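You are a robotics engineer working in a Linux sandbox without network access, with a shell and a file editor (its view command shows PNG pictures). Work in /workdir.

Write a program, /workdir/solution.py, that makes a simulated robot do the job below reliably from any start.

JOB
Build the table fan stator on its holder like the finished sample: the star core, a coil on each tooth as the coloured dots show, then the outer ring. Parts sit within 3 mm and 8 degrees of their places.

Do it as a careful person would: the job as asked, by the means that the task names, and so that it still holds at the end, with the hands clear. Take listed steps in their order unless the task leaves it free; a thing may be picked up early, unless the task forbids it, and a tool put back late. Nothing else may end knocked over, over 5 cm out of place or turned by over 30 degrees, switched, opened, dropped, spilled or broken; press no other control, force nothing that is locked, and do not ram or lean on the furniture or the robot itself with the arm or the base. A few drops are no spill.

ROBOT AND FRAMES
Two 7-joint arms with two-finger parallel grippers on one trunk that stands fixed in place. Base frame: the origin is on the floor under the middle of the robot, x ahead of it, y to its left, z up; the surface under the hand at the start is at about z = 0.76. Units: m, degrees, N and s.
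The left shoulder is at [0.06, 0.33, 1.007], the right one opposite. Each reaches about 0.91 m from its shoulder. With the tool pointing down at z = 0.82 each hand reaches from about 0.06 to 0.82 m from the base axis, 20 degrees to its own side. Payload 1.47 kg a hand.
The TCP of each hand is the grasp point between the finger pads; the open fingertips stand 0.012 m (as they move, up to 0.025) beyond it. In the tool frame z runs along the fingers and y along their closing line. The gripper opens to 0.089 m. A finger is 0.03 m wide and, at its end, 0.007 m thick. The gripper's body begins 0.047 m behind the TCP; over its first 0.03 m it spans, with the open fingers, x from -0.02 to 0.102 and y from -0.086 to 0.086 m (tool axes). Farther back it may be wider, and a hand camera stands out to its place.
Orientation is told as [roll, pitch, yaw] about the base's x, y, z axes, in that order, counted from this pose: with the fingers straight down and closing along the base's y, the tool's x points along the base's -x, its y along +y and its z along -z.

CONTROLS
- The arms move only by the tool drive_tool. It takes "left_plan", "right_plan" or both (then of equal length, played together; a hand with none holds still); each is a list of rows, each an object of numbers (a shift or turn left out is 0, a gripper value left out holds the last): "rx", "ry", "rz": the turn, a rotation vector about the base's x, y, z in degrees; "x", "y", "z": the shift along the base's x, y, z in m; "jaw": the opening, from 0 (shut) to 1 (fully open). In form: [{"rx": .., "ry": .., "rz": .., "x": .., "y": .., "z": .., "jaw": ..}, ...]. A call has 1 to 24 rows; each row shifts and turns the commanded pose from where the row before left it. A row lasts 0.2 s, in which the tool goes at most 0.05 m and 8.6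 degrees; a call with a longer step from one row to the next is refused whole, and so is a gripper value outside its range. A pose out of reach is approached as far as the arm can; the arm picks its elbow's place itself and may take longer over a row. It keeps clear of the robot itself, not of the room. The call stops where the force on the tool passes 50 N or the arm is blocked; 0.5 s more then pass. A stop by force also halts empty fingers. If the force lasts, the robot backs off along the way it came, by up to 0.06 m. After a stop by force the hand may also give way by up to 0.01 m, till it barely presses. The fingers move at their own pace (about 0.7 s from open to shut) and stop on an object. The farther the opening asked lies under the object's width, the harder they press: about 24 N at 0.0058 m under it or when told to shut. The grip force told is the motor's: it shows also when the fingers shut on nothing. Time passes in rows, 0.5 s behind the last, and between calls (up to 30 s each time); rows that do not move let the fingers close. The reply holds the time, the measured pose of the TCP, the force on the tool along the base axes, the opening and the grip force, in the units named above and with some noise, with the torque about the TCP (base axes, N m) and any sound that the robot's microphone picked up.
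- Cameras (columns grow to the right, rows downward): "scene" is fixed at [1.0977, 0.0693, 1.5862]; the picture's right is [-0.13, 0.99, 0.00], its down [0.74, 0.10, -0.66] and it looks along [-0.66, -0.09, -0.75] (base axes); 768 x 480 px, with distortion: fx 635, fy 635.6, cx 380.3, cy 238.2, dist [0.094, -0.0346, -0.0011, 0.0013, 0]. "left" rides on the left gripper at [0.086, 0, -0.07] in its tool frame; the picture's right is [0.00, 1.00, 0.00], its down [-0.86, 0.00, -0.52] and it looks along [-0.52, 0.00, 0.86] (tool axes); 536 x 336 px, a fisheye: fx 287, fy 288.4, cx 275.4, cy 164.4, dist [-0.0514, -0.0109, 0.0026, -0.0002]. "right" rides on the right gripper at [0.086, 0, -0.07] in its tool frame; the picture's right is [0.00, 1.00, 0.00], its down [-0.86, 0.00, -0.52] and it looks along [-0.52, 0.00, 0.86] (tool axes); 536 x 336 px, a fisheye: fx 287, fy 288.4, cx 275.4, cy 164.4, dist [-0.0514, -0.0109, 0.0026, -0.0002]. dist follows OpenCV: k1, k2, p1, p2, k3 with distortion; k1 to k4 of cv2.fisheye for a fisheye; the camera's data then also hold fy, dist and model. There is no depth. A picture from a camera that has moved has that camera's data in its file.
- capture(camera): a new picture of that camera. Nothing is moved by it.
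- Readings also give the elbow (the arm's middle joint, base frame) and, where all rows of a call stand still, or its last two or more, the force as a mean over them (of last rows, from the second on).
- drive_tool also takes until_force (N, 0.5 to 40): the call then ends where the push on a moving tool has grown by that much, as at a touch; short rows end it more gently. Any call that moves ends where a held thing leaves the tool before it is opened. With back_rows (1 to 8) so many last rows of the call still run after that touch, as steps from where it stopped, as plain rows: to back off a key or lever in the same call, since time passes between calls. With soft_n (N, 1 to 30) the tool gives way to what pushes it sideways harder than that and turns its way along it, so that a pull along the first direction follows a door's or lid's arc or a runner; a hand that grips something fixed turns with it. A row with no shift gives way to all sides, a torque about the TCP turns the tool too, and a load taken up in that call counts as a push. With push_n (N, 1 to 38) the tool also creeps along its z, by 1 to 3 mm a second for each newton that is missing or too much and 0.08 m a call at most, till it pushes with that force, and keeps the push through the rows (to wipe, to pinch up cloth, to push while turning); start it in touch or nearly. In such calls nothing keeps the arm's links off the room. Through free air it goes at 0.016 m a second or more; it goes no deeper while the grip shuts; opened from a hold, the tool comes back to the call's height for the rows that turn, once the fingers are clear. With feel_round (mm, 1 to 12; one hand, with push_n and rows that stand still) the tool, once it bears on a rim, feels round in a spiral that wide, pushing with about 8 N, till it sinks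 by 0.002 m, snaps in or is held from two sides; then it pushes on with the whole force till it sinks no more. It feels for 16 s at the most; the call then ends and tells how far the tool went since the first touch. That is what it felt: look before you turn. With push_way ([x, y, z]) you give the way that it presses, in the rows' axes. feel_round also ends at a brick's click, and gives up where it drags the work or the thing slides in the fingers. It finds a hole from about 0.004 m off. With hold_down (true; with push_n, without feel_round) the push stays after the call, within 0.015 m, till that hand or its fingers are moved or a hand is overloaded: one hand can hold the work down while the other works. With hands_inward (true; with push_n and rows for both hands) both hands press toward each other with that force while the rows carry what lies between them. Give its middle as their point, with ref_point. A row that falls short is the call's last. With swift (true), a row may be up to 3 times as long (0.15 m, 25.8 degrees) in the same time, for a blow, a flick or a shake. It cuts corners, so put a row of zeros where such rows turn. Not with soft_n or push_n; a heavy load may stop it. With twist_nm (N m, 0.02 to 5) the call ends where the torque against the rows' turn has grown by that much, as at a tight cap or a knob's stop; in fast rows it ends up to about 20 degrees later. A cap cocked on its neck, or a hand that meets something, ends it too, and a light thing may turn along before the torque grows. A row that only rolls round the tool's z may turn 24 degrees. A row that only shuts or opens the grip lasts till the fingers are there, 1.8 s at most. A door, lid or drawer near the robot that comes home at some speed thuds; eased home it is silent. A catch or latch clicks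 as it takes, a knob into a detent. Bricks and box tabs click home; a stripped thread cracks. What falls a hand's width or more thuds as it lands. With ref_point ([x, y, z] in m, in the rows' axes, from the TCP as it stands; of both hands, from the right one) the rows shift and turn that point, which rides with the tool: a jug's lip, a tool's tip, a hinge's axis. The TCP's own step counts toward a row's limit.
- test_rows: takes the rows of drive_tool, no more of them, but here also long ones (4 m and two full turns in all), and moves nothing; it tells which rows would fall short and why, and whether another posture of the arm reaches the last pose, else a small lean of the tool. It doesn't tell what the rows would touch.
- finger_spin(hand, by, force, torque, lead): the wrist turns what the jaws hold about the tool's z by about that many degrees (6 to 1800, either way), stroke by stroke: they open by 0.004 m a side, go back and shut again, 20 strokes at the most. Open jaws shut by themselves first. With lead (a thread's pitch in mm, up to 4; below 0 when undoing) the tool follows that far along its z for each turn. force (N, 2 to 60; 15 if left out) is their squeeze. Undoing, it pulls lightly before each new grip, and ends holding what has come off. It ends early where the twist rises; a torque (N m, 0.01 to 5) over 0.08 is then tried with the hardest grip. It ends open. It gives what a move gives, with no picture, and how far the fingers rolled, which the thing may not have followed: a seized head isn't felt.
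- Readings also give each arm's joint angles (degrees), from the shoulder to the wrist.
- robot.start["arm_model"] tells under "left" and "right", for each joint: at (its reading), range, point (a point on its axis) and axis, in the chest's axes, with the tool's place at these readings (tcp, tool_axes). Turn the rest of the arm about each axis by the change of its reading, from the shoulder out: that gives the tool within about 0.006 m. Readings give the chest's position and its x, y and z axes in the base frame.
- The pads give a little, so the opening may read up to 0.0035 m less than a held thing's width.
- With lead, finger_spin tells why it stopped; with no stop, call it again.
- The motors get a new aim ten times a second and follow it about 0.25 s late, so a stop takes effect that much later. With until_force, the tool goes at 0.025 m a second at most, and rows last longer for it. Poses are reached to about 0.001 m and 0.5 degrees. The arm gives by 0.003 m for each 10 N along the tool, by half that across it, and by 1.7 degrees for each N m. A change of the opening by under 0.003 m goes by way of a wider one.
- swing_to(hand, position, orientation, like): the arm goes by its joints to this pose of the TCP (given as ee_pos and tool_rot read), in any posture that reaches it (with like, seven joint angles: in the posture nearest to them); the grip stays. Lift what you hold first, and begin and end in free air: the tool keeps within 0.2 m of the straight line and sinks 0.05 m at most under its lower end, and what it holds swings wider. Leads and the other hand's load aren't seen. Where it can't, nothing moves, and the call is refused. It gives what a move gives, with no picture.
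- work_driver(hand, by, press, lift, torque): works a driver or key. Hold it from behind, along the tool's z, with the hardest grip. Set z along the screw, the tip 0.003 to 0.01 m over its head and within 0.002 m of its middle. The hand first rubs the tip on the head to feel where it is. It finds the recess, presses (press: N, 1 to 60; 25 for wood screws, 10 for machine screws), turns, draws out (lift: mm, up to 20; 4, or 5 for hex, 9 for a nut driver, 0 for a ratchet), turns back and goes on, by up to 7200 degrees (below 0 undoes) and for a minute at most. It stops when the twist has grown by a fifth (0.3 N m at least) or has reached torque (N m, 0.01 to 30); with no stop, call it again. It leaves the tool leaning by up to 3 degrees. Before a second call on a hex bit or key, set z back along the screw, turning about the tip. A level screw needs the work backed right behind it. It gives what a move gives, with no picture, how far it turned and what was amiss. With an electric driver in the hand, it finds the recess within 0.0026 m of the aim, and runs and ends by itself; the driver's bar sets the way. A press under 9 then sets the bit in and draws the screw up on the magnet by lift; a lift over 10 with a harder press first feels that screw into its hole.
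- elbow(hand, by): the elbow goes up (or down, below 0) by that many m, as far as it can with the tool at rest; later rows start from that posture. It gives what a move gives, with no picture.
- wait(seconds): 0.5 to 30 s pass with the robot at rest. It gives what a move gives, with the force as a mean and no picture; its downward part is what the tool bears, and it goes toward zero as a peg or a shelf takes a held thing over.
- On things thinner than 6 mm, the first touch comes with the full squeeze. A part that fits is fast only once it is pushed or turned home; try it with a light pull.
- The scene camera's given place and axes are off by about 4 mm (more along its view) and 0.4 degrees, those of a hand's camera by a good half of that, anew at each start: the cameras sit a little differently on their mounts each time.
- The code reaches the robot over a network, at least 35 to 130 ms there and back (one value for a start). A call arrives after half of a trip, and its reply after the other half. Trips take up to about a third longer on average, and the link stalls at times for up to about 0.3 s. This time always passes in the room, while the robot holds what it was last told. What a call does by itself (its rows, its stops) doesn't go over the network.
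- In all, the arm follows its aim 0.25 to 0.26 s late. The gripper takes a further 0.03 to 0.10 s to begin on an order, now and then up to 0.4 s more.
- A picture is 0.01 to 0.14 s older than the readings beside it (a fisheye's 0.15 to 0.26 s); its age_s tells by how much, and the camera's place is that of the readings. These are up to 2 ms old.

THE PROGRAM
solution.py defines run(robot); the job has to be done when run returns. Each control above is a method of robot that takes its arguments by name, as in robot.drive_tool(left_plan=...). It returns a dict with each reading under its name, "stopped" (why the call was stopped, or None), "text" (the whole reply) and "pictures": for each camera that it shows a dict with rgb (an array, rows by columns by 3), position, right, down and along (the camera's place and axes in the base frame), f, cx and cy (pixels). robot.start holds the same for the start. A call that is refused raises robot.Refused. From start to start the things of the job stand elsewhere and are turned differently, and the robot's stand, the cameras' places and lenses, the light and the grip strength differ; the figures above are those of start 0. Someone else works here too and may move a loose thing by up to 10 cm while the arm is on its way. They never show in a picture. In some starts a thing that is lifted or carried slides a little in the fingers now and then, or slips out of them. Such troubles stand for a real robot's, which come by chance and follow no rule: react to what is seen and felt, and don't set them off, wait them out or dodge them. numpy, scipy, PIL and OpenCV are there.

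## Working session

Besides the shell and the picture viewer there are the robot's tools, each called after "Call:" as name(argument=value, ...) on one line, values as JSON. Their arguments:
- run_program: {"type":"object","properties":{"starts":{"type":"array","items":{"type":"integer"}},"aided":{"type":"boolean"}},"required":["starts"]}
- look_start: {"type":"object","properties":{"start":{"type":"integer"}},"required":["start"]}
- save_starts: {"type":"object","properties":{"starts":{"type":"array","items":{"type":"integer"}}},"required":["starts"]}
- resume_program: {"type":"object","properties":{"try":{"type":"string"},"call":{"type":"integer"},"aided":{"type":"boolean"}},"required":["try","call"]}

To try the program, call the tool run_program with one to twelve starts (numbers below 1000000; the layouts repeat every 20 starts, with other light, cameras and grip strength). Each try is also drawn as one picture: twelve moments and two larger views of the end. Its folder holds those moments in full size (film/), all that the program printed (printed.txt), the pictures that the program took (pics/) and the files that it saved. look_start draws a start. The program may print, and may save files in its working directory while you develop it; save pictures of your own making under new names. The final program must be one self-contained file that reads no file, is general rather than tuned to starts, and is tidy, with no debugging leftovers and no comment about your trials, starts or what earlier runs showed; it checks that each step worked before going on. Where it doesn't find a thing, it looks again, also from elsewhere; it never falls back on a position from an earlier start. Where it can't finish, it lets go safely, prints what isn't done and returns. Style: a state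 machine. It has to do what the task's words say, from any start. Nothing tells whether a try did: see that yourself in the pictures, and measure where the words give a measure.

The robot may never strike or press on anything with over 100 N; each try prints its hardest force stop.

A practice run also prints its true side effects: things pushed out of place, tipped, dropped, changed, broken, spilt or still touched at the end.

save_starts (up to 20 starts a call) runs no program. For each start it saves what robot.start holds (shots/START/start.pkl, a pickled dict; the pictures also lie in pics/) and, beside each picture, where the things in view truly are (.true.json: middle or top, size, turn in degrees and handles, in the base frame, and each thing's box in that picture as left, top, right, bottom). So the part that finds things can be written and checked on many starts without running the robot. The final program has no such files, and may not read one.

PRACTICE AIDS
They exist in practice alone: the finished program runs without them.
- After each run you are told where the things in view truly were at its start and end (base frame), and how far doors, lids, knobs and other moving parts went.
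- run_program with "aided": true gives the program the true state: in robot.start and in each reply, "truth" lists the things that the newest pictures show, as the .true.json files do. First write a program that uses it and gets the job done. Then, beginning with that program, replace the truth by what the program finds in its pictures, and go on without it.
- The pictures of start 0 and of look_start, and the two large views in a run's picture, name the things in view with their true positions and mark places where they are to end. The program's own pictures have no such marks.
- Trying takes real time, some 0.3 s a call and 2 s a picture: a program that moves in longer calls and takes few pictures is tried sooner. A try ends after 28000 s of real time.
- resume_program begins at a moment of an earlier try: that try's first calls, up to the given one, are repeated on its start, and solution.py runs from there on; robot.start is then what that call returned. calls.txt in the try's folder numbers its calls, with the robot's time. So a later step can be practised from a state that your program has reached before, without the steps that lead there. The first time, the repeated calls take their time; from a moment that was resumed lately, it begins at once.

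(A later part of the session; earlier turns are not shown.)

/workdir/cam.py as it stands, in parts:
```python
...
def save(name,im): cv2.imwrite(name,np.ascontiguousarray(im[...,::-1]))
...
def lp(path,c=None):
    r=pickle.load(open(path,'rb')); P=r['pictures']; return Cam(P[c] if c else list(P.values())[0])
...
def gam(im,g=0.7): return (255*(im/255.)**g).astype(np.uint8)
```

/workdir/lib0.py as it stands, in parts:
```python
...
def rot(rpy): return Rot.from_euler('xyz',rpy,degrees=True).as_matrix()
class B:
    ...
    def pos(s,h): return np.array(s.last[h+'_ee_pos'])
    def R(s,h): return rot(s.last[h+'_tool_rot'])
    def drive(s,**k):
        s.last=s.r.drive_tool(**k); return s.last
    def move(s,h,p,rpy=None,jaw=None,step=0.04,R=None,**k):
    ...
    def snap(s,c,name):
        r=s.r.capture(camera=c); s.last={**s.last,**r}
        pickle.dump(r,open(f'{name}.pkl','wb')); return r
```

Call:
run_program(starts=[0])

```text
start 0: the program ran to its end; ended at 76 s after 78 calls; force stops 0; side effects: none; picture: runs/004_start0/film.png
truly, at the start (base frame, m): star core middle [0.603, 0.159, 0.77], turned -83.0 degrees; blue coil middle [0.662, 0.071, 0.776], turned -160.0 degrees; blue coil middle [0.557, -0.115, 0.776], turned 178.0 degrees; blue coil middle [0.502, 0.166, 0.776], turned 36.0 degrees; blue coil middle [0.511, 0.309, 0.776], turned -23.0 degrees; yellow coil middle [0.472, -0.083, 0.776], turned -148.0 degrees; yellow coil middle [0.653, -0.081, 0.776], turned 52.0 degrees; yellow coil middle [0.587, -0.198, 0.776], turned -159.0 degrees; yellow coil middle [0.641, -0.187, 0.776], turned -7.0 degrees; outer ring middle [0.594, -0.308, 0.77], turned -101.0 degrees; finished sample stator middle [0.615, 0.322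, 0.79], turned -90.0 degrees; oil can middle [0.755, -0.29, 0.853], turned 110.0 degrees
truly, at the end (base frame, m): star core middle [0.603, 0.159, 0.77], turned -83.0 degrees; blue coil middle [0.662, 0.071, 0.776], turned -160.0 degrees; blue coil middle [0.557, -0.115, 0.776], turned 178.0 degrees; blue coil middle [0.502, 0.166, 0.776], turned 36.0 degrees; blue coil middle [0.511, 0.309, 0.776], turned -23.0 degrees; yellow coil middle [0.472, -0.083, 0.776], turned -148.0 degrees; yellow coil middle [0.653, -0.081, 0.776], turned 52.0 degrees; yellow coil middle [0.587, -0.198, 0.776], turned -159.0 degrees; yellow coil middle [0.641, -0.187, 0.776], turned -7.0 degrees; outer ring middle [0.594, -0.308, 0.77], turned -101.0 degrees; plastic tub middle [0.85, 0.09, 0.803], turned 90.0 degrees; oil can middle [0.755, -0.29, 0.853], turned 110.0 degrees
0.0794, 0.7847] [-0.2, 0.1, -0.3]
[0.4896, 0.0804, 0.7938]
move left [0.49  0.08  0.795] [0, 0, 20] -> [0.4899, 0.0797, 0.796] [0.2, 0.0, 19.8] [-0.3, -0.5, -0.2] 0.0221 None [] 51.8
touch 0.25 0.0221 [0.4903, 0.0793, 0.785] [0.6, -0.3, 1.0] stopped in row 8 (left hand): the force on the tool changed by as much as was asked; the commanded pose now lies on the row's line, as far along as the tool got 54.8
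wait [0.4904, 0.0791, 0.785] [-1.1, 0.1, 0.3]
[0.4905, 0.0789, 0.796]
move left [0.49  0.08  0.795] [0, 0, 20] -> [0.4903, 0.0802, 0.7946] [0.1, 0.0, 20.3] [-0.4, 0.1, -0.6] 0.0109 None [] 57.5
touch 0.12 0.0109 [0.4902, 0.0805, 0.785] [0.6, 0.3, 0.0] stopped in row 7 (left hand): the force on the tool changed by as much as was asked; the commanded pose now lies on the row's line, as far along as the tool got 60.3
wait [0.4902, 0.0804, 0.785] [-0.6, -0.6, 0.2]
[0.4902, 0.0803, 0.7951]
move left [0.49  0.08  0.795] [0, 0, 20] -> [0.4897, 0.0805, 0.7949] [0.0, -0.1, 19.8] [0.4, -0.4, -0.4] 0.0002 None [] 63.4
touch 0 0.0002 [0.49, 0.0805, 0.7843] [0.4, -0.5, -0.9] stopped in row 7 (left hand): the force on the tool changed by as much as was asked; the commanded pose now lies on the row's line, as far along as the tool got 66.3
wait [0.49, 0.0805, 0.7843] [0.4, 0.0, 1.1]
[0.4893, 0.0806, 0.7941]
{'stopped': None, 'text': 'left hand would fall short: row 1 (row 1: the arm is stretched; short by 0.135 m and 0.0 degrees; no clear posture reaches the last pose from here)', 'left hand would fall short': 'row 1 (row 1: the arm is stretched; short by 0.135 m and 0.0 degrees; no clear posture reaches the last pose from here)', 'pictures': {}}
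{'stopped': None, 'text': 'every row is in reach', 'every row is in reach': '', 'pictures': {}}
{'stopped': None, 'text': 'left hand would fall short: row 4 (row 4: joint 7 at its end (1 is at the shoulder); short by 0.0 m and 8.0 degrees; another posture of the arm reaches the last pose)', 'left hand would fall short': 'row 4 (row 4: joint 7 at its end (1 is at the shoulder); short by 0.0 m and 8.0 degrees; another posture of the arm reaches the last pose)', 'pictures': {}}
move left [0.6  0.08 1.15] [0, 0, 0] -> [0.6006, 0.0795, 1.15] [-0.2, -0.2, 0.4] [-0.3, -0.1, 0.2] 0.0309 None [] 71.3
move left [0.7  0.08 1.2 ] [0, -40, 0] -> [0.7004, 0.0791, 1.1998] [0.7, -39.7, -0.6] [-1.0, -0.5, -0.3] 0.0309 None [] 72.9
move left [0.7  0.08 1.2 ] None -> [0.7002, 0.0804, 1.2011] [-40.2, 0.3, 90.4] [0.4, -0.2, 0.9] 0.0309 None [] 75.8
```

```bash
cd /workdir; cut -c1-200 runs/004_start0/printed.txt | head -130;  python3 -c "
from cam import *
d='runs/004_start0/'
ims=[gam(lp(d+f'j{j}.pkl').rgb,0.5) for j in [1,0.6,0.35,0]]
a=np.vstack([np.hstack(ims[:2]),np.hstack(ims[2:])])
save('v/a.png',cv2.resize(a,None,fx=1.4,fy=1.4))
save('v/b.png',np.hstack([gam(lp(d+f'f{j}.pkl').rgb,0.5) for j in [0,1]]))
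"
```

```text
move right [ 0.4  -0.35  1.05] None -> [0.3981, -0.3498, 1.0517] [0.1, -0.1, 0.1] [0.3, -0.8, -0.8] 0.0889 None [] 1.6
move left [0.49 0.08 0.81] [0, 0, 20] -> [0.4898, 0.0799, 0.8115] [0.0, -0.1, 19.9] [0.8, -1.1, 0.3] 0.0889 None [] 3.4
time_s: 3.4
left_ee_pos: [0.4898, 0.0799, 0.8115]
left_tool_rot: [0.0, -0.1, 19.9]
left_wrist_force: [0.8, -1.1, 0.3]
left_torque: [0.0, 0.03, -0.04]
left_width: 0.0889
left_gripper_force: 0.1
left_joint angles: [40.0, 18.3, -10.1, 121.7, 4.7, 40.3, -133.2]
left_elbow: [0.176, 0.2466, 1.2704]
right_ee_pos: [0.3989, -0.3502, 1.052]
right_tool_rot: [0.0, -0.1, 0.0]
right_wrist_force: [0.8, -0.9, -0.2]
right_torque: [0.01, 0.0, -0.01]
right_width: 0.0889
right_gripper_force: 0.1
right_joint angles: [66.4, -48.4, -47.0, 126.4, -33.2, 90.9, -149.7]
right_elbow: [0.0154, -0.5236, 1.2281]
left joints allow a turn about the tool's z of: [50.0, -340.0]
chest position: [-0.0, 0.0, 1.0069]
chest axes: [[1.0, 0.0, 0.0001], [0.0, 1.0, 0.0], [-0.0001, 0.0, 1.0]]
wait [0.4892, 0.0804, 0.8112] [-0.1, -0.2, 19.8]
wait [0.4892, 0.0804, 0.8112] [-0.1, -0.2, 19.8]
wait [0.4892, 0.0804, 0.8112] [-0.1, -0.2, 19.8]
time_s: 6.6
left_ee_pos: [0.4892, 0.0804, 0.8112]
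left_tool_rot: [-0.1, -0.2, 19.8]
left_wrist_force: [0.1, 0.5, 0.2]
left_mean force: [-0.24, -0.14, -0.04]
left_torque: [-0.01, -0.01, 0.0]
left_width: 0.0889
left_gripper_force: 0.0
left_joint angles: [40.0, 18.1, -10.0, 122.0, 4.7, 40.0, -133.3]
left_elbow: [0.1738, 0.2492, 1.2693]
right_ee_pos: [0.399, -0.3497, 1.0518]
right_tool_rot: [0.0, 0.0, 0.0]
right_wrist_force: [0.0, -0.1, 0.0]
right_mean force: [-0.19, -0.24, -0.14]
right_torque: [-0.01, 0.01, 0.0]
right_width: 0.0889
right_gripper_force: 0.1
right_joint angles: [66.5, -48.3, -47.0, 126.4, -33.2, 90.9, -149.6]
right_elbow: [0.0154, -0.5236, 1.2281]
chest position: [0.0001, 0.0, 1.0069]
chest axes: [[1.0, 0.0, 0.0], [0.0, 1.0, 0.0], [0.0, 0.0, 1.0]]
zero [0.4892, 0.0804, 0.8112] [-0.1, -0.2, 19.8]
zero [0.4892, 0.0804, 0.8112] [-0.1, -0.2, 19.8]
zero [0.4892, 0.0804, 0.8112] [-0.1, -0.2, 19.8]
move left [0.49 0.08 0.81] [0, 0, 20] -> [0.4906, 0.0805, 0.8092] [0.0, 0.3, 20.3] [0.9, -0.2, 0.4] 0.0889 None [] 9.8
move left [0.49 0.08 0.81] [0, 0, 20] -> [0.4895, 0.0793, 0.81] [-0.1, -0.2, 19.8] [-0.6, -0.8, 0.4] 0.0889 None [] 10.6
move left [0.49 0.08 0.81] [0, 0, 20] -> [0.4898, 0.0804, 0.8103] [0.0, 0.1, 20.1] [-0.3, -0.2, 0.6] 0.0889 None [] 11.4
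step 0.0003 [0.4909, 0.0811, 0.8101] [0.0, 0.3, 20.3]
step 0.0003 [0.4909, 0.081, 0.8112] [0.0, 0.3, 20.2]
step 0.0003 [0.4909, 0.081, 0.8112] [0.0, 0.3, 20.2]
step -0.0003 [0.4908, 0.0799, 0.8114] [0.0, 0.3, 20.2]
step -0.0003 [0.4909, 0.08, 0.8103] [0.0, 0.3, 20.2]
step -0.0003 [0.4909, 0.08, 0.8104] [0.0, 0.3, 20.2]
step -0.0003 [0.4897, 0.0797, 0.8101] [0.0, 0.3, 20.2]
step 0.001 [0.4913, 0.081, 0.8114] [0.0, 0.3, 20.3]
step 0.001 [0.4919, 0.0816, 0.8115] [0.0, 0.3, 20.2]
step -0.001 [0.4911, 0.0811, 0.8116] [0.0, 0.3, 20.2]
step -0.001 [0.4897, 0.08, 0.8101] [0.0, 0.3, 20.2]
move left [0.49  0.08  0.795] [0, 0, 20] -> [0.4898, 0.0799, 0.7948] [0.4, -0.3, 19.7] [0.7, 0.2, 0.1] 0.0889 None [] 20.9
touch 1 0.0889 [0.4911, 0.0802, 0.7821] [-0.2, -0.3, 1.0] stopped in row 9 (left hand): the force on the tool changed by as much as was asked; the commanded pose now lies on the row's line, as far alo
time_s: 24.2
left_ee_pos: [0.4911, 0.0802, 0.7821]
left_tool_rot: [0.2, -0.4, 19.7]
left_wrist_force: [-0.2, -0.3, 1.0]
left_torque: [-0.05, -0.05, -0.02]
left_width: 0.0889
left_gripper_force: 0.2
left_joint angles: [39.0, 22.1, -8.9, 122.0, 4.9, 36.2, -133.5]
left_elbow: [0.1877, 0.236, 1.2595]
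right_ee_pos: [0.399, -0.3496, 1.0519]
right_tool_rot: [0.0, 0.0, 0.0]
right_wrist_force: [-0.7, 0.4, -0.3]
right_torque: [-0.01, 0.0, -0.01]
right_width: 0.0889
right_gripper_force: 0.0
right_joint angles: [66.5, -48.3, -47.0, 126.4, -33.2, 90.8, -149.6]
right_elbow: [0.0199, -0.5214, 1.2281]
left joints allow a turn about the tool's z of: [80.0, -350.0]
chest position: [0.0001, 0.0, 1.0069]
chest axes: [[1.0, 0.0, 0.0], [0.0, 1.0, 0.0], [0.0, 0.0, 1.0]]
stopped in row 9 (left hand): the force on the tool changed by as much as was asked; the commanded pose now lies on the row's line, as far along as the tool got
wait [0.4912, 0.08, 0.7821] [-1.1, -0.1, 1.2]
[0.4909, 0.0801, 0.7914]
move left [0.49  0.08  0.795] [0, 0, 20] -> [0.4904, 0.0797, 0.7953] [0.0, 0.2, 20.2] [-0.2, 0.4, 0.6] 0.0708 None [] 26.9
touch 0.8 0.0708 [0.4894, 0.0793, 0.7782] [-0.4, 0.1, 0.5] stopped in row 10 (left hand): the force on the tool changed by as much as was asked; the commanded pose now lies on the row's line, as far a
wait [0.4895, 0.0793, 0.7782] [0.2, -0.4, -0.2]
[0.4899, 0.0804, 0.7881]
move left [0.49  0.08  0.795] [0, 0, 20] -> [0.4899, 0.079, 0.7952] [-0.2, 0.1, 19.8] [-0.8, -0.5, -0.2] 0.0524 None [] 33.5
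touch 0.6 0.053 [0.4898, 0.0791, 0.7823] [-0.7, -0.2, -0.2] stopped in row 8 (left hand): the force on the tool changed by as much as was asked; the commanded pose now lies on the row's line, as far a
wait [0.4899, 0.0791, 0.7823] [0.0, 0.2, 0.8]
[0.4898, 0.0792, 0.792]
move left [0.49  0.08  0.795] [0, 0, 20] -> [0.4897, 0.08, 0.7948] [-0.2, 0.1, 20.3] [-0.1, 0.7, -0.1] 0.0398 None [] 39.9
touch 0.45 0.0398 [0.4898, 0.0799, 0.7839] [-0.3, -0.3, -0.1] stopped in row 8 (left hand): the force on the tool changed by as much as was asked; the commanded pose now lies on the row's line, as far
wait [0.4897, 0.0799, 0.7839] [-0.1, 0.3, 0.6]
[0.4896, 0.0798, 0.794]
move left [0.49  0.08  0.795] [0, 0, 20] -> [0.4895, 0.0801, 0.7949] [0.2, 0.0, 19.8] [-0.7, -0.1, -0.4] 0.0306 None [] 46.2
touch 0.35 0.0306 [0.4902, 0.0794, 0.7847] [-0.5, -0.6, 0.0] stopped in row 7 (left hand): the force on the tool changed by as much as was asked; the commanded pose now lies on the row's line, as far 
wait [0.4902, 0.0794, 0.7847] [-0.2, 0.1, -0.3]
[0.4896, 0.0804, 0.7938]
move left [0.49  0.08  0.795] [0, 0, 20] -> [0.4899, 0.0797, 0.796] [0.2, 0.0, 19.8] [-0.3, -0.5, -0.2] 0.0221 None [] 51.8
touch 0.25 0.0221 [0.4903, 0.0793, 0.785] [0.6, -0.3, 1.0] stopped in row 8 (left hand): the force on the tool changed by as much as was asked; the commanded pose now lies on the row's line, as far al
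wait [0.4904, 0.0791, 0.785] [-1.1, 0.1, 0.3]
[0.4905, 0.0789, 0.796]
move left [0.49  0.08  0.795] [0, 0, 20] -> [0.4903, 0.0802, 0.7946] [0.1, 0.0, 20.3] [-0.4, 0.1, -0.6] 0.0109 None [] 57.5
touch 0.12 0.0109 [0.4902, 0.0805, 0.785] [0.6, 0.3, 0.0] stopped in row 7 (left hand): the force on the tool changed by as much as was asked; the commanded pose now lies on the row's line, as far alo
wait [0.4902, 0.0804, 0.785] [-0.6, -0.6, 0.2]
[0.4902, 0.0803, 0.7951]
move left [0.49  0.08  0.795] [0, 0, 20] -> [0.4897, 0.0805, 0.7949] [0.0, -0.1, 19.8] [0.4, -0.4, -0.4] 0.0002 None [] 63.4
touch 0 0.0002 [0.49, 0.0805, 0.7843] [0.4, -0.5, -0.9] stopped in row 7 (left hand): the force on the tool changed by as much as was asked; the commanded pose now lies on the row's line, as far along
wait [0.49, 0.0805, 0.7843] [0.4, 0.0, 1.1]
[0.4893, 0.0806, 0.7941]
{'stopped': None, 'text': 'left hand would fall short: row 1 (row 1: the arm is stretched; short by 0.135 m and 0.0 degrees; no clear posture reaches the last pose from here)', 'left hand would fall s
{'stopped': None, 'text': 'every row is in reach', 'every row is in reach': '', 'pictures': {}}
{'stopped': None, 'text': 'left hand would fall short: row 4 (row 4: joint 7 at its end (1 is at the shoulder); short by 0.0 m and 8.0 degrees; another posture of the arm reaches the last pose)', 'lef
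move left [0.6  0.08 1.15] [0, 0, 0] -> [0.6006, 0.0795, 1.15] [-0.2, -0.2, 0.4] [-0.3, -0.1, 0.2] 0.0309 None [] 71.3
move left [0.7  0.08 1.2 ] [0, -40, 0] -> [0.7004, 0.0791, 1.1998] [0.7, -39.7, -0.6] [-1.0, -0.5, -0.3] 0.0309 None [] 72.9
move left [0.7  0.08 1.2 ] None -> [0.7002, 0.0804, 1.2011] [-40.2, 0.3, 90.4] [0.4, -0.2, 0.9] 0.0309 None [] 75.8
```

View /workdir/v/a.png

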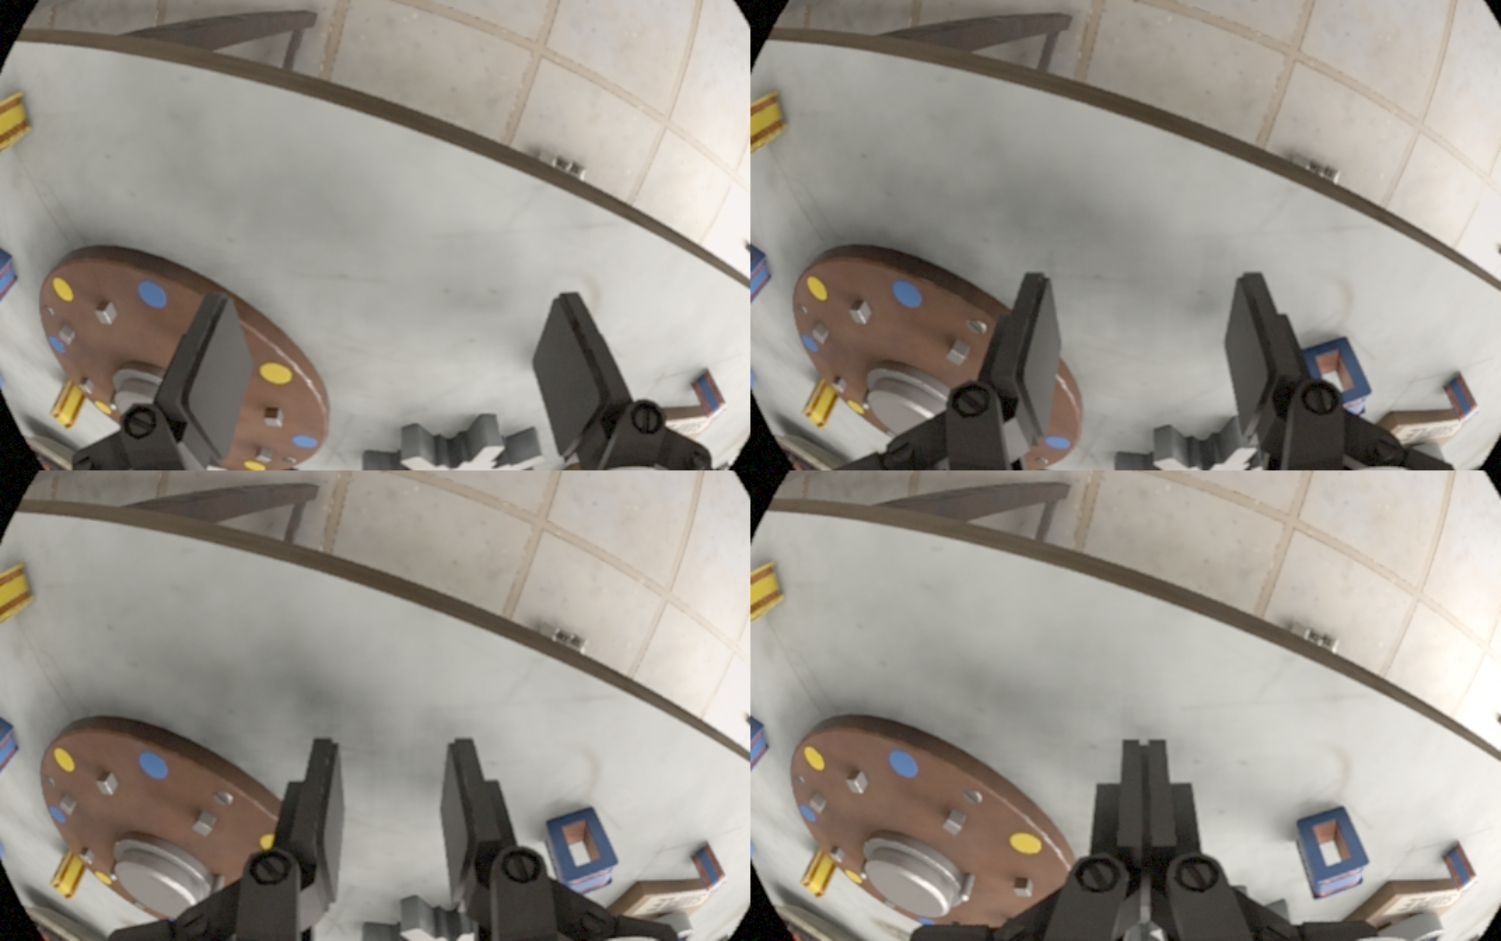

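View /workdir/v/b.png

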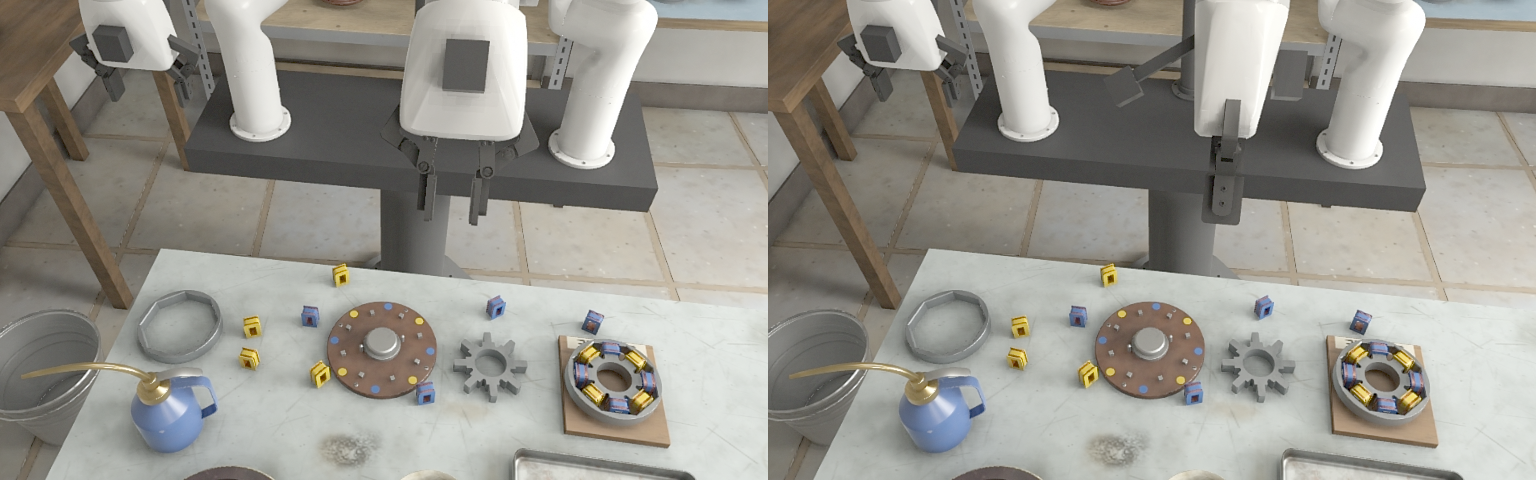

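```bash
cd /workdir; cat >> lib0.py <<'E'
    def fine(s,h,p,R,tol=0.0004,n=8,w=(1,1,1)):
        for i in range(n):
            e=np.array(p)-s.pos(h)
            if np.abs(e*w).max()<tol: break
            rv=Rot.from_matrix(R@s.R(h).T).as_rotvec(degrees=True)*0.5; e=e*0.6
            s.drive(**{h+'_plan':[dict(x=e[0],y=e[1],z=e[2],rx=rv[0],ry=rv[1],rz=rv[2])]})
        print('fine',i,np.round((s.pos(h)-p)*1000,1),s.last[h+'_tool_rot'])
    def jaw(s,h,j):
        s.drive(**{h+'_plan':[dict(jaw=j)]}); s.show(h,'jaw %.2f'%j)
    def show(s,h,t=''):
        l=s.last; print(t,l[h+'_ee_pos'],l[h+'_tool_rot'],'F',l.get(h+'_mean force',l[h+'_wrist_force']),'T',l[h+'_torque'],'w',l[h+'_width'],l[h+'_gripper_force'],(l['stopped'] or '')[:70],[x for x in l['text'].split('\n') if ':' not in x or 'sound' in x or 'heard' in x])
    def wait(s,h,t=1.0):
        s.last=s.r.wait(seconds=t); s.show(h,'wait')
    def truth(s,name,c='scene',near=None):
        r=s.r.capture(camera=c)
        for t in r['truth']:
            if name in t['name'] and (near is None or np.hypot(t['centre'][0]-near[0],t['centre'][1]-near[1])<0.03): print('  TRUE',t)
        return r
def Rz(a): return rot([0,0,a])
def dirv(a): return np.array([np.cos(np.radians(a)),np.sin(np.radians(a)),0])
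E
cat lib0.py > solution.py; cat >> solution.py <<'E'
def run(robot):
    b=B(robot); h='left'
    C=np.array([0.603,0.159,0])
    b.move(h,C+[0,0,0.83],[0,0,7],jaw=0); b.wait(h)
    b.move(h,C+[0,0,0.798],[0,0,7]); b.fine(h,C+[0,0,0.798],Rz(7))
    b.jaw(h,0.4); b.snap(h,'a0'); b.wait(h)
    b.move(h,C+[0,0,0.82],[0,0,7],step=0.01); b.wait(h); b.truth('core'); b.snap(h,'a1')
    b.move(h,C+[0,0,0.798],[0,0,7],step=0.01); b.jaw(h,0); b.move(h,C+[0,0,0.83],[0,0,7]); b.truth('core')
    P=C+0.0335*dirv(97)
    b.move(h,P+[0,0,0.83],[0,0,7],jaw=0.56); b.move(h,P+[0,0,0.797],[0,0,7]); b.fine(h,P+[0,0,0.797],Rz(7))
    b.jaw(h,0); b.wait(h); b.snap(h,'b0')
    b.move(h,P+[0,0,0.82],[0,0,7],step=0.01); b.wait(h); b.truth('core'); b.snap(h,'b1'); b.wait(h,5);b.truth('core')
    b.move(h,P+[0,0,0.797],[0,0,7],step=0.01); b.jaw(h,0.56); b.move(h,P+[0,0,0.9],[0,0,7]); b.truth('core')
    h='right'; G=np.array([0.594,-0.308,0]); Y=-11
    P=G+0.0562*dirv(Y+90)
    b.move(h,P+[0,0,0.83],[0,0,Y],jaw=0.3); b.move(h,P+[0,0,0.799],[0,0,Y]); b.fine(h,P+[0,0,0.799],Rz(Y))
    b.jaw(h,0); b.wait(h); b.snap(h,'c0')
    b.move(h,P+[0,0,0.82],[0,0,Y],step=0.01); b.wait(h); b.truth('ring'); b.snap(h,'c1'); b.wait(h,5);b.truth('ring')
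    b.move(h,P+[0,0,0.799],[0,0,Y],step=0.01); b.jaw(h,0.3); b.move(h,P+[0,0,0.83],[0,0,Y]); b.truth('ring')
    Y=-11-22.5
    b.move(h,G+[0,0,0.83],[0,0,Y],jaw=0.8); b.move(h,G+[0,0,0.787],[0,0,Y]); b.jaw(h,1); b.wait(h); b.snap(h,'d0')
    b.move(h,G+[0,0,0.81],[0,0,Y],step=0.01); b.wait(h); b.truth('ring'); b.snap(h,'d1')
    b.move(h,G+[0,0,0.788],[0,0,Y],step=0.01); b.jaw(h,0.8); b.move(h,G+[0,0,0.9],[0,0,Y]); b.truth('ring')
E
```

```text
(no output)
```

Call:
run_program(starts=[0], aided=true)

```text
start 0: the program ran to its end; ended at 66 s after 64 calls; force stops 0; side effects: none; picture: runs/005_start0/film.png
truly, at the start (base frame, m): star core middle [0.603, 0.159, 0.77], turned -83.0 degrees; blue coil middle [0.662, 0.071, 0.776], turned -160.0 degrees; blue coil middle [0.557, -0.115, 0.776], turned 178.0 degrees; blue coil middle [0.502, 0.166, 0.776], turned 36.0 degrees; blue coil middle [0.511, 0.309, 0.776], turned -23.0 degrees; yellow coil middle [0.472, -0.083, 0.776], turned -148.0 degrees; yellow coil middle [0.653, -0.081, 0.776], turned 52.0 degrees; yellow coil middle [0.587, -0.198, 0.776], turned -159.0 degrees; yellow coil middle [0.641, -0.187, 0.776], turned -7.0 degrees; outer ring middle [0.594, -0.308, 0.77], turned -101.0 degrees; finished sample stator middle [0.615, 0.322, 0.79], turned -90.0 degrees; oil can middle [0.755, -0.29, 0.853], turned 110.0 degrees
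truly, at the end (base frame, m): star core middle [0.603, 0.158, 0.77], turned -84.0 degrees; blue coil middle [0.662, 0.071, 0.776], turned -160.0 degrees; blue coil middle [0.557, -0.115, 0.776], turned 178.0 degrees; blue coil middle [0.502, 0.166, 0.776], turned 36.0 degrees; blue coil middle [0.511, 0.309, 0.776], turned -23.0 degrees; yellow coil middle [0.472, -0.083, 0.776], turned -148.0 degrees; yellow coil middle [0.653, -0.081, 0.776], turned 52.0 degrees; yellow coil middle [0.587, -0.198, 0.776], turned -159.0 degrees; yellow coil middle [0.641, -0.187, 0.776], turned -7.0 degrees; outer ring middle [0.593, -0.309, 0.77], turned -101.0 degrees; finished sample stator middle [0.615, 0.322, 0.79], turned -90.0 degrees; oil can middle [0.755, -0.29, 0.853], turned 110.0 degrees; parts tray middle [0.8, 0.3, 0.772], turned 90.0 degrees; plastic tub middle [0.85, 0.09, 0.803], turned 90.0 degrees; rewound fan stator middle [0.9, -0.15, 0.837], turned 160.0 degrees; rewound fan bottom cover middle [0.9, -0.15, 0.778], turned 160.0 degrees
0.0, -10.7] [-1.0, 0.9, -2.5] 0.0082 None [] 44.5
wait [0.6058, -0.2526, 0.8202] [0.1, 0.0, -11.1] F [0.35, 0.09, -2.54] T [0.03, -0.06, 0.01] w 0.0082 24.1  []
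  TRUE {'name': 'outer ring', 'centre': [0.595, -0.306, 0.781], 'size': [0.121, 0.121, 0.02], 'yaw': -101.0, 'tilt': 10, 'foot_top_z': [0.76, 0.801]}
wait [0.6058, -0.2527, 0.8202] [0.1, 0.0, -11.1] F [0.38, 0.12, -2.16] T [0.06, -0.04, 0.01] w 0.0082 24.1  []
  TRUE {'name': 'outer ring', 'centre': [0.595, -0.306, 0.781], 'size': [0.121, 0.121, 0.02], 'yaw': -101.0, 'tilt': 10, 'foot_top_z': [0.76, 0.801]}
move right [ 0.6047 -0.2528  0.799 ] [0, 0, -11] -> [0.6053, -0.2533, 0.8] [0.1, 0.0, -11.2] [0.1, 1.1, -0.2] 0.008 None [] 53.1
jaw 0.30 [0.6051, -0.2533, 0.7987] [0.1, 0.0, -11.2] F [-0.01, 0.21, 0.52] T [-0.01, -0.01, -0.01] w 0.027 0.0  []
move right [ 0.6047 -0.2528  0.83  ] [0, 0, -11] -> [0.6042, -0.2533, 0.8303] [-0.4, 0.0, -10.7] [-0.3, -0.4, -0.6] 0.027 None [] 54.9
  TRUE {'name': 'outer ring', 'centre': [0.593, -0.309, 0.77], 'size': [0.121, 0.121, 0.02], 'yaw': -101.0, 'tilt': 0, 'foot_top_z': [0.76, 0.78]}
move right [ 0.594 -0.308  0.83 ] [0, 0, -33.5] -> [0.5939, -0.3076, 0.8282] [0.2, 0.2, -33.5] [-1.3, 0.0, -1.1] 0.0714 None [] 56.2
move right [ 0.594 -0.308  0.787] [0, 0, -33.5] -> [0.5918, -0.309, 0.7887] [0.1, 0.1, -33.5] [-0.4, -0.5, 0.3] 0.0714 None [] 57.2
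jaw 1.00 [0.5917, -0.3086, 0.7881] [-0.2, -0.2, -33.5] F [0.11, 0.11, -0.25] T [0.04, 0.02, 0.04] w 0.0885 0.1  []
wait [0.5918, -0.3086, 0.7882] [-0.2, -0.2, -33.5] F [-0.03, 0.36, -0.41] T [-0.01, 0.03, 0.02] w 0.0885 0.1  []
move right [ 0.594 -0.308  0.81 ] [0, 0, -33.5] -> [0.5957, -0.3075, 0.811] [0.1, 0.1, -33.5] [0.1, 0.5, 0.3] 0.0888 None [] 61.0
wait [0.5957, -0.3073, 0.8108] [0.1, 0.1, -33.5] F [0.08, -0.32, 0.01] T [0.01, 0.04, -0.01] w 0.0888 0.1  []
  TRUE {'name': 'outer ring', 'centre': [0.593, -0.309, 0.77], 'size': [0.121, 0.121, 0.02], 'yaw': -101.0, 'tilt': 0, 'foot_top_z': [0.76, 0.78]}
move right [ 0.594 -0.308  0.788] [0, 0, -33.5] -> [0.5948, -0.309, 0.7906] [0.4, -0.1, -33.6] [1.1, -1.1, 4.3] 0.0894 None [] 64.0
jaw 0.80 [0.5939, -0.3086, 0.7882] [0.0, 0.1, -33.6] F [0.5, 0.08, 2.05] T [-0.01, 0.0, 0.01] w 0.0707 0.0  []
move right [ 0.594 -0.308  0.9  ] [0, 0, -33.5] -> [0.5925, -0.3083, 0.8998] [0.2, -0.1, -33.6] [0.3, 0.9, 0.1] 0.0707 None [] 66.2
  TRUE {'name': 'outer ring', 'centre': [0.593, -0.309, 0.77], 'size': [0.121, 0.121, 0.02], 'yaw': -101.0, 'tilt': 0, 'foot_top_z': [0.76, 0.78]}
```

```bash
cd /workdir; cut -c1-190 runs/005_start0/printed.txt | head -36;  python3 -c "
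from cam import *
d='runs/005_start0/'
ims=[gam(lp(d+f'{j}.pkl').rgb,0.6) for j in ['a0','a1','b1','c0','c1','d0']]
a=np.vstack([np.hstack(ims[:3]),np.hstack(ims[3:])])
save('v/a.png',a)
"
```

```text
move left [0.603 0.159 0.83 ] [0, 0, 7] -> [0.6032, 0.1593, 0.8333] [-0.1, 0.0, 6.8] [0.7, -0.3, 0.8] 0.0 None [] 2.0
wait [0.6023, 0.1598, 0.8325] [0.1, 0.0, 6.9] F [0.17, 0.06, 0.11] T [0.0, 0.0, -0.01] w 0.0 19.6  []
move left [0.603 0.159 0.798] [0, 0, 7] -> [0.6032, 0.1583, 0.7983] [0.1, 0.1, 6.9] [-0.4, -0.7, 0.1] 0.0 None [] 4.5
fine 4 [ 0.3 -0.1  0.2] [0.2, 0.0, 6.7]
jaw 0.40 [0.6033, 0.1589, 0.7966] [0.2, 0.0, 6.7] F [0.05, 0.06, -0.89] T [-0.03, 0.01, 0.0] w 0.0365 0.1  []
wait [0.6032, 0.159, 0.7966] [0.2, 0.0, 6.7] F [-0.01, -0.25, -2.47] T [-0.04, -0.02, -0.02] w 0.0365 0.1  []
move left [0.603 0.159 0.82 ] [0, 0, 7] -> [0.6019, 0.1598, 0.8196] [0.3, 0.0, 7.2] [0.1, -0.5, -5.0] 0.0365 None [] 11.7
wait [0.6018, 0.1598, 0.8191] [-0.2, 0.1, 7.2] F [-0.11, -0.02, -4.19] T [0.03, 0.01, 0.05] w 0.0365 0.1  []
  TRUE {'name': 'star core', 'centre': [0.602, 0.159, 0.791], 'size': [0.104, 0.104, 0.02], 'yaw': -83.0, 'tilt': 0, 'foot_top_z': [0.78, 0.801]}
move left [0.603 0.159 0.798] [0, 0, 7] -> [0.6036, 0.1585, 0.7989] [0.3, -0.3, 7.2] [0.5, -0.8, -3.5] 0.0365 None [] 14.7
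jaw 0.00 [0.6035, 0.1583, 0.8003] [0.3, 0.1, 7.2] F [0.08, 0.12, 0.05] T [0.0, -0.01, 0.01] w 0.0 19.6  []
move left [0.603 0.159 0.83 ] [0, 0, 7] -> [0.6036, 0.1584, 0.8288] [-0.1, -0.3, 6.9] [1.1, -0.6, 0.8] 0.0 None [] 17.0
  TRUE {'name': 'star core', 'centre': [0.604, 0.159, 0.77], 'size': [0.104, 0.104, 0.02], 'yaw': -83.0, 'tilt': 0, 'foot_top_z': [0.76, 0.78]}
move left [0.5989 0.1923 0.83  ] [0, 0, 7] -> [0.5989, 0.1919, 0.8312] [0.0, 0.0, 7.0] [-0.5, -0.2, -0.4] 0.0491 None [] 18.4
move left [0.5989 0.1923 0.797 ] [0, 0, 7] -> [0.5991, 0.1925, 0.7967] [0.0, 0.0, 6.9] [-0.3, -0.9, -0.1] 0.0491 None [] 19.1
fine 0 [ 0.2  0.2 -0.3] [0.0, 0.0, 6.9]
jaw 0.00 [0.5986, 0.1925, 0.7959] [0.1, 0.0, 6.9] F [0.27, -0.1, 0.29] T [0.08, -0.15, -0.03] w 0.0346 23.9  []
wait [0.5987, 0.1926, 0.7959] [0.1, 0.0, 6.9] F [-0.17, -0.22, 0.34] T [0.09, -0.13, -0.04] w 0.0346 23.4  []
move left [0.5989 0.1923 0.82  ] [0, 0, 7] -> [0.5995, 0.1922, 0.8201] [0.1, 0.1, 6.9] [1.1, -0.2, -4.6] 0.0346 None [] 23.5
wait [0.5995, 0.1925, 0.8204] [-0.2, 0.1, 6.9] F [0.18, 0.19, -3.92] T [0.11, 0.05, 0.02] w 0.0346 23.4  []
  TRUE {'name': 'star core', 'centre': [0.604, 0.158, 0.794], 'size': [0.104, 0.104, 0.02], 'yaw': -84.0, 'tilt': 0, 'foot_top_z': [0.784, 0.805]}
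wait [0.5995, 0.1925, 0.8205] [-0.2, 0.1, 6.9] F [-0.02, 0.0, -4.16] T [0.1, 0.02, 0.02] w 0.0346 23.7  []
  TRUE {'name': 'star core', 'centre': [0.604, 0.158, 0.795], 'size': [0.104, 0.104, 0.02], 'yaw': -84.0, 'tilt': 0, 'foot_top_z': [0.784, 0.805]}
move left [0.5989 0.1923 0.797 ] [0, 0, 7] -> [0.5982, 0.1928, 0.7977] [-0.2, 0.1, 6.9] [-0.5, -0.1, -4.7] 0.0346 None [] 32.3
jaw 0.56 [0.5989, 0.1925, 0.7985] [-0.2, 0.1, 6.9] F [-0.11, 0.12, -1.12] T [-0.02, -0.01, 0.01] w 0.05 0.1  []
move left [0.5989 0.1923 0.9   ] [0, 0, 7] -> [0.5971, 0.1914, 0.8983] [0.2, -0.3, 7.0] [0.3, 0.2, -0.8] 0.05 None [] 34.4
  TRUE {'name': 'star core', 'centre': [0.603, 0.158, 0.77], 'size': [0.104, 0.104, 0.02], 'yaw': -84.0, 'tilt': 0, 'foot_top_z': [0.76, 0.78]}
move right [ 0.6047 -0.2528  0.83  ] [0, 0, -11] -> [0.6048, -0.2506, 0.8303] [-0.1, 0.2, -11.1] [1.2, 0.4, 0.2] 0.0269 None [] 36.8
move right [ 0.6047 -0.2528  0.799 ] [0, 0, -11] -> [0.6043, -0.2531, 0.798] [0.0, 0.1, -11.1] [0.3, -0.1, -0.7] 0.0269 None [] 37.7
fine 3 [ 0.3  0.3 -0.2] [0.1, 0.0, -10.8]
jaw 0.00 [0.6048, -0.2525, 0.7987] [0.0, 0.0, -10.7] F [-0.17, 0.17, 0.05] T [-0.05, -0.18, -0.01] w 0.0079 23.8  []
wait [0.6048, -0.2526, 0.7987] [0.0, 0.0, -10.7] F [-0.19, 0.16, 0.16] T [-0.04, -0.14, 0.0] w 0.0079 23.7  []
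move right [ 0.6047 -0.2528  0.82  ] [0, 0, -11] -> [0.6057, -0.2527, 0.8199] [0.1, 0.0, -10.7] [-1.0, 0.9, -2.5] 0.0082 None [] 44.5
wait [0.6058, -0.2526, 0.8202] [0.1, 0.0, -11.1] F [0.35, 0.09, -2.54] T [0.03, -0.06, 0.01] w 0.0082 24.1  []
  TRUE {'name': 'outer ring', 'centre': [0.595, -0.306, 0.781], 'size': [0.121, 0.121, 0.02], 'yaw': -101.0, 'tilt': 10, 'foot_top_z': [0.76, 0.801]}
wait [0.6058, -0.2527, 0.8202] [0.1, 0.0, -11.1] F [0.38, 0.12, -2.16] T [0.06, -0.04, 0.01] w 0.0082 24.1  []
```

View /workdir/v/a.png

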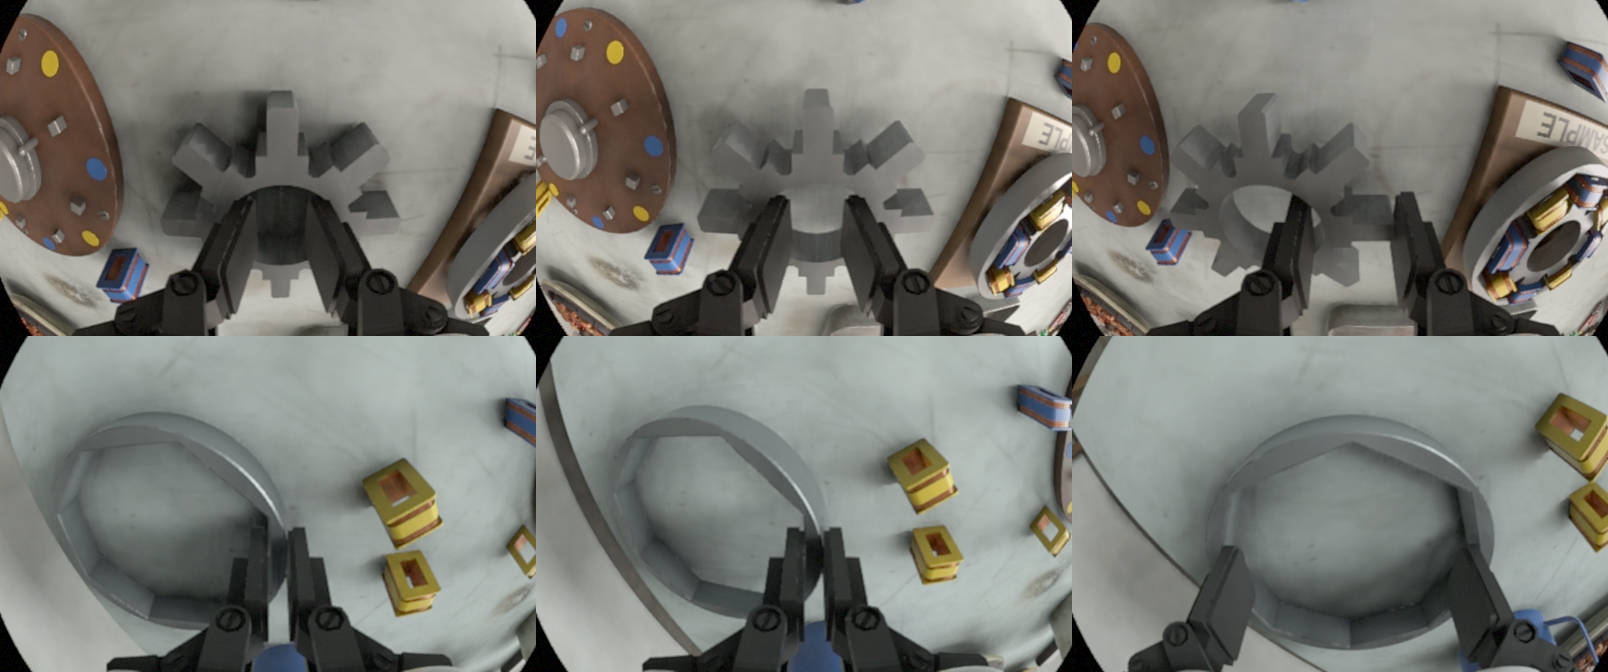

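```bash
cd /workdir; cat > lib1.py <<'E'
exec_=None
class T(B):
    def __init__(s,robot):
        super().__init__(robot); s.cp={h:s.pos(h) for h in('left','right')}; s.cR={h:s.R(h) for h in('left','right')}; s.verbose=True
    def go(s,h,p,R=None,jaw=None,step=0.04,blend=0.3,**k):
        p=np.array(p,float); d=p-s.cp[h]
        if R is None: R=s.cR[h]
        if np.isscalar(R):
            y0=getattr(s,'y'+h,0); rv=np.array([0,0,R-y0],float); setattr(s,'y'+h,R); R=Rz(R)
            if abs(rv[2])<90: rv=Rot.from_matrix(R@s.cR[h].T).as_rotvec(degrees=True)
        else: rv=Rot.from_matrix(R@s.cR[h].T).as_rotvec(degrees=True)
        n=int(max(1,np.ceil(np.linalg.norm(d)/step),np.ceil(np.linalg.norm(rv)/8.4)))
        row=dict(x=d[0]/n,y=d[1]/n,z=d[2]/n,rx=rv[0]/n,ry=rv[1]/n,rz=rv[2]/n)
        if jaw is not None: row['jaw']=jaw
        while n>0:
            m=min(n,24); n-=m
            s.drive(**{h+'_plan':[row]*m},**k)
            if s.last['stopped']: break
        e=s.pos(h)-p
        if s.last['stopped'] or 'push_n' in k: s.cp[h]=s.pos(h)
        else: s.cp[h]=p+blend*e
        s.cR[h]=Rot.from_rotvec(rv,degrees=True).as_matrix()@s.cR[h]
        if s.verbose: s.show(h,'go e='+str(np.round(e*1000,1)))
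    def fine(s,h,p,tol=0.00035,n=10,w=(1,1,1)):
        W=np.atleast_2d(np.diag(w) if np.ndim(w)==1 else w); v=s.verbose; s.verbose=False
        for i in range(n):
            e=np.array(p)-s.pos(h)
            if np.abs(W@e).max()<tol: break
            s.go(h,s.cp[h]+0.7*e,blend=0)
        s.verbose=v
        print('fine',i,np.round((s.pos(h)-p)*1000,1),s.last[h+'_tool_rot'])
E
cat lib0.py lib1.py > solution.py; cat >> solution.py <<'E'
def run(robot):
    b=T(robot)
    h='right'; G=np.array([0.594,-0.308,0]); Y=-11
    P=G+0.0562*dirv(Y+90)
    b.go(h,P+[0,0,0.83],Y,jaw=0.3,blend=0)
    for d in [0.018,0.014,0.010]:
        z=0.805-d
        b.go(h,P+[0,0,z],blend=0); b.fine(h,P+[0,0,z]); b.jaw(h,0)
        b.go(h,P+[0,0,0.83],step=0.01,blend=0); b.wait(h); b.truth('ring'); b.snap(h,f'r{d}'); b.wait(h,15); b.truth('ring')
        b.go(h,P+[0,0,z],step=0.01,blend=0); b.jaw(h,0.3); b.go(h,P+[0,0,0.83],blend=0)
    b.go(h,[0.45,-0.3,1.0],-11,blend=0)
    rng=np.random.default_rng(0)
    for i in range(12):
        b.go(h,np.array([0.5,-0.15,0.9])+rng.uniform(-1,1,3)*[0.1,0.1,0.02],-rng.uniform(20,200),blend=0)
        p=b.pos(h); b.last=robot.wait(seconds=0.5); print('    drift',np.round((b.pos(h)-p)*1000,1))
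    b.go(h,[0.45,-0.3,1.0],-11,blend=0)
    h='left'; C=np.array([0.603,0.159,0]); H=np.array([0.5895,0,0])
    P=C+0.0337*dirv(97)
    b.go(h,P+[0,0,0.83],7,jaw=0.56); b.go(h,P+[0,0,0.792]); b.fine(h,P+[0,0,0.792]); b.jaw(h,0)
    b.go(h,P+[0,0,0.85],step=0.015); P=H+0.0337*dirv(90)
    b.go(h,P+[0,0,0.85],0); b.go(h,P+[0,0,0.822]); b.fine(h,P+[0,0,0.822]); b.truth('core'); b.snap(h,'c0')
    b.go(h,P+[0,0,0.80],step=0.002,until_force=8); b.wait(h); b.truth('core')
    b.jaw(h,0.5); b.go(h,P+[0,0,0.86]); b.truth('core')
E
```

```text
(no output)
```

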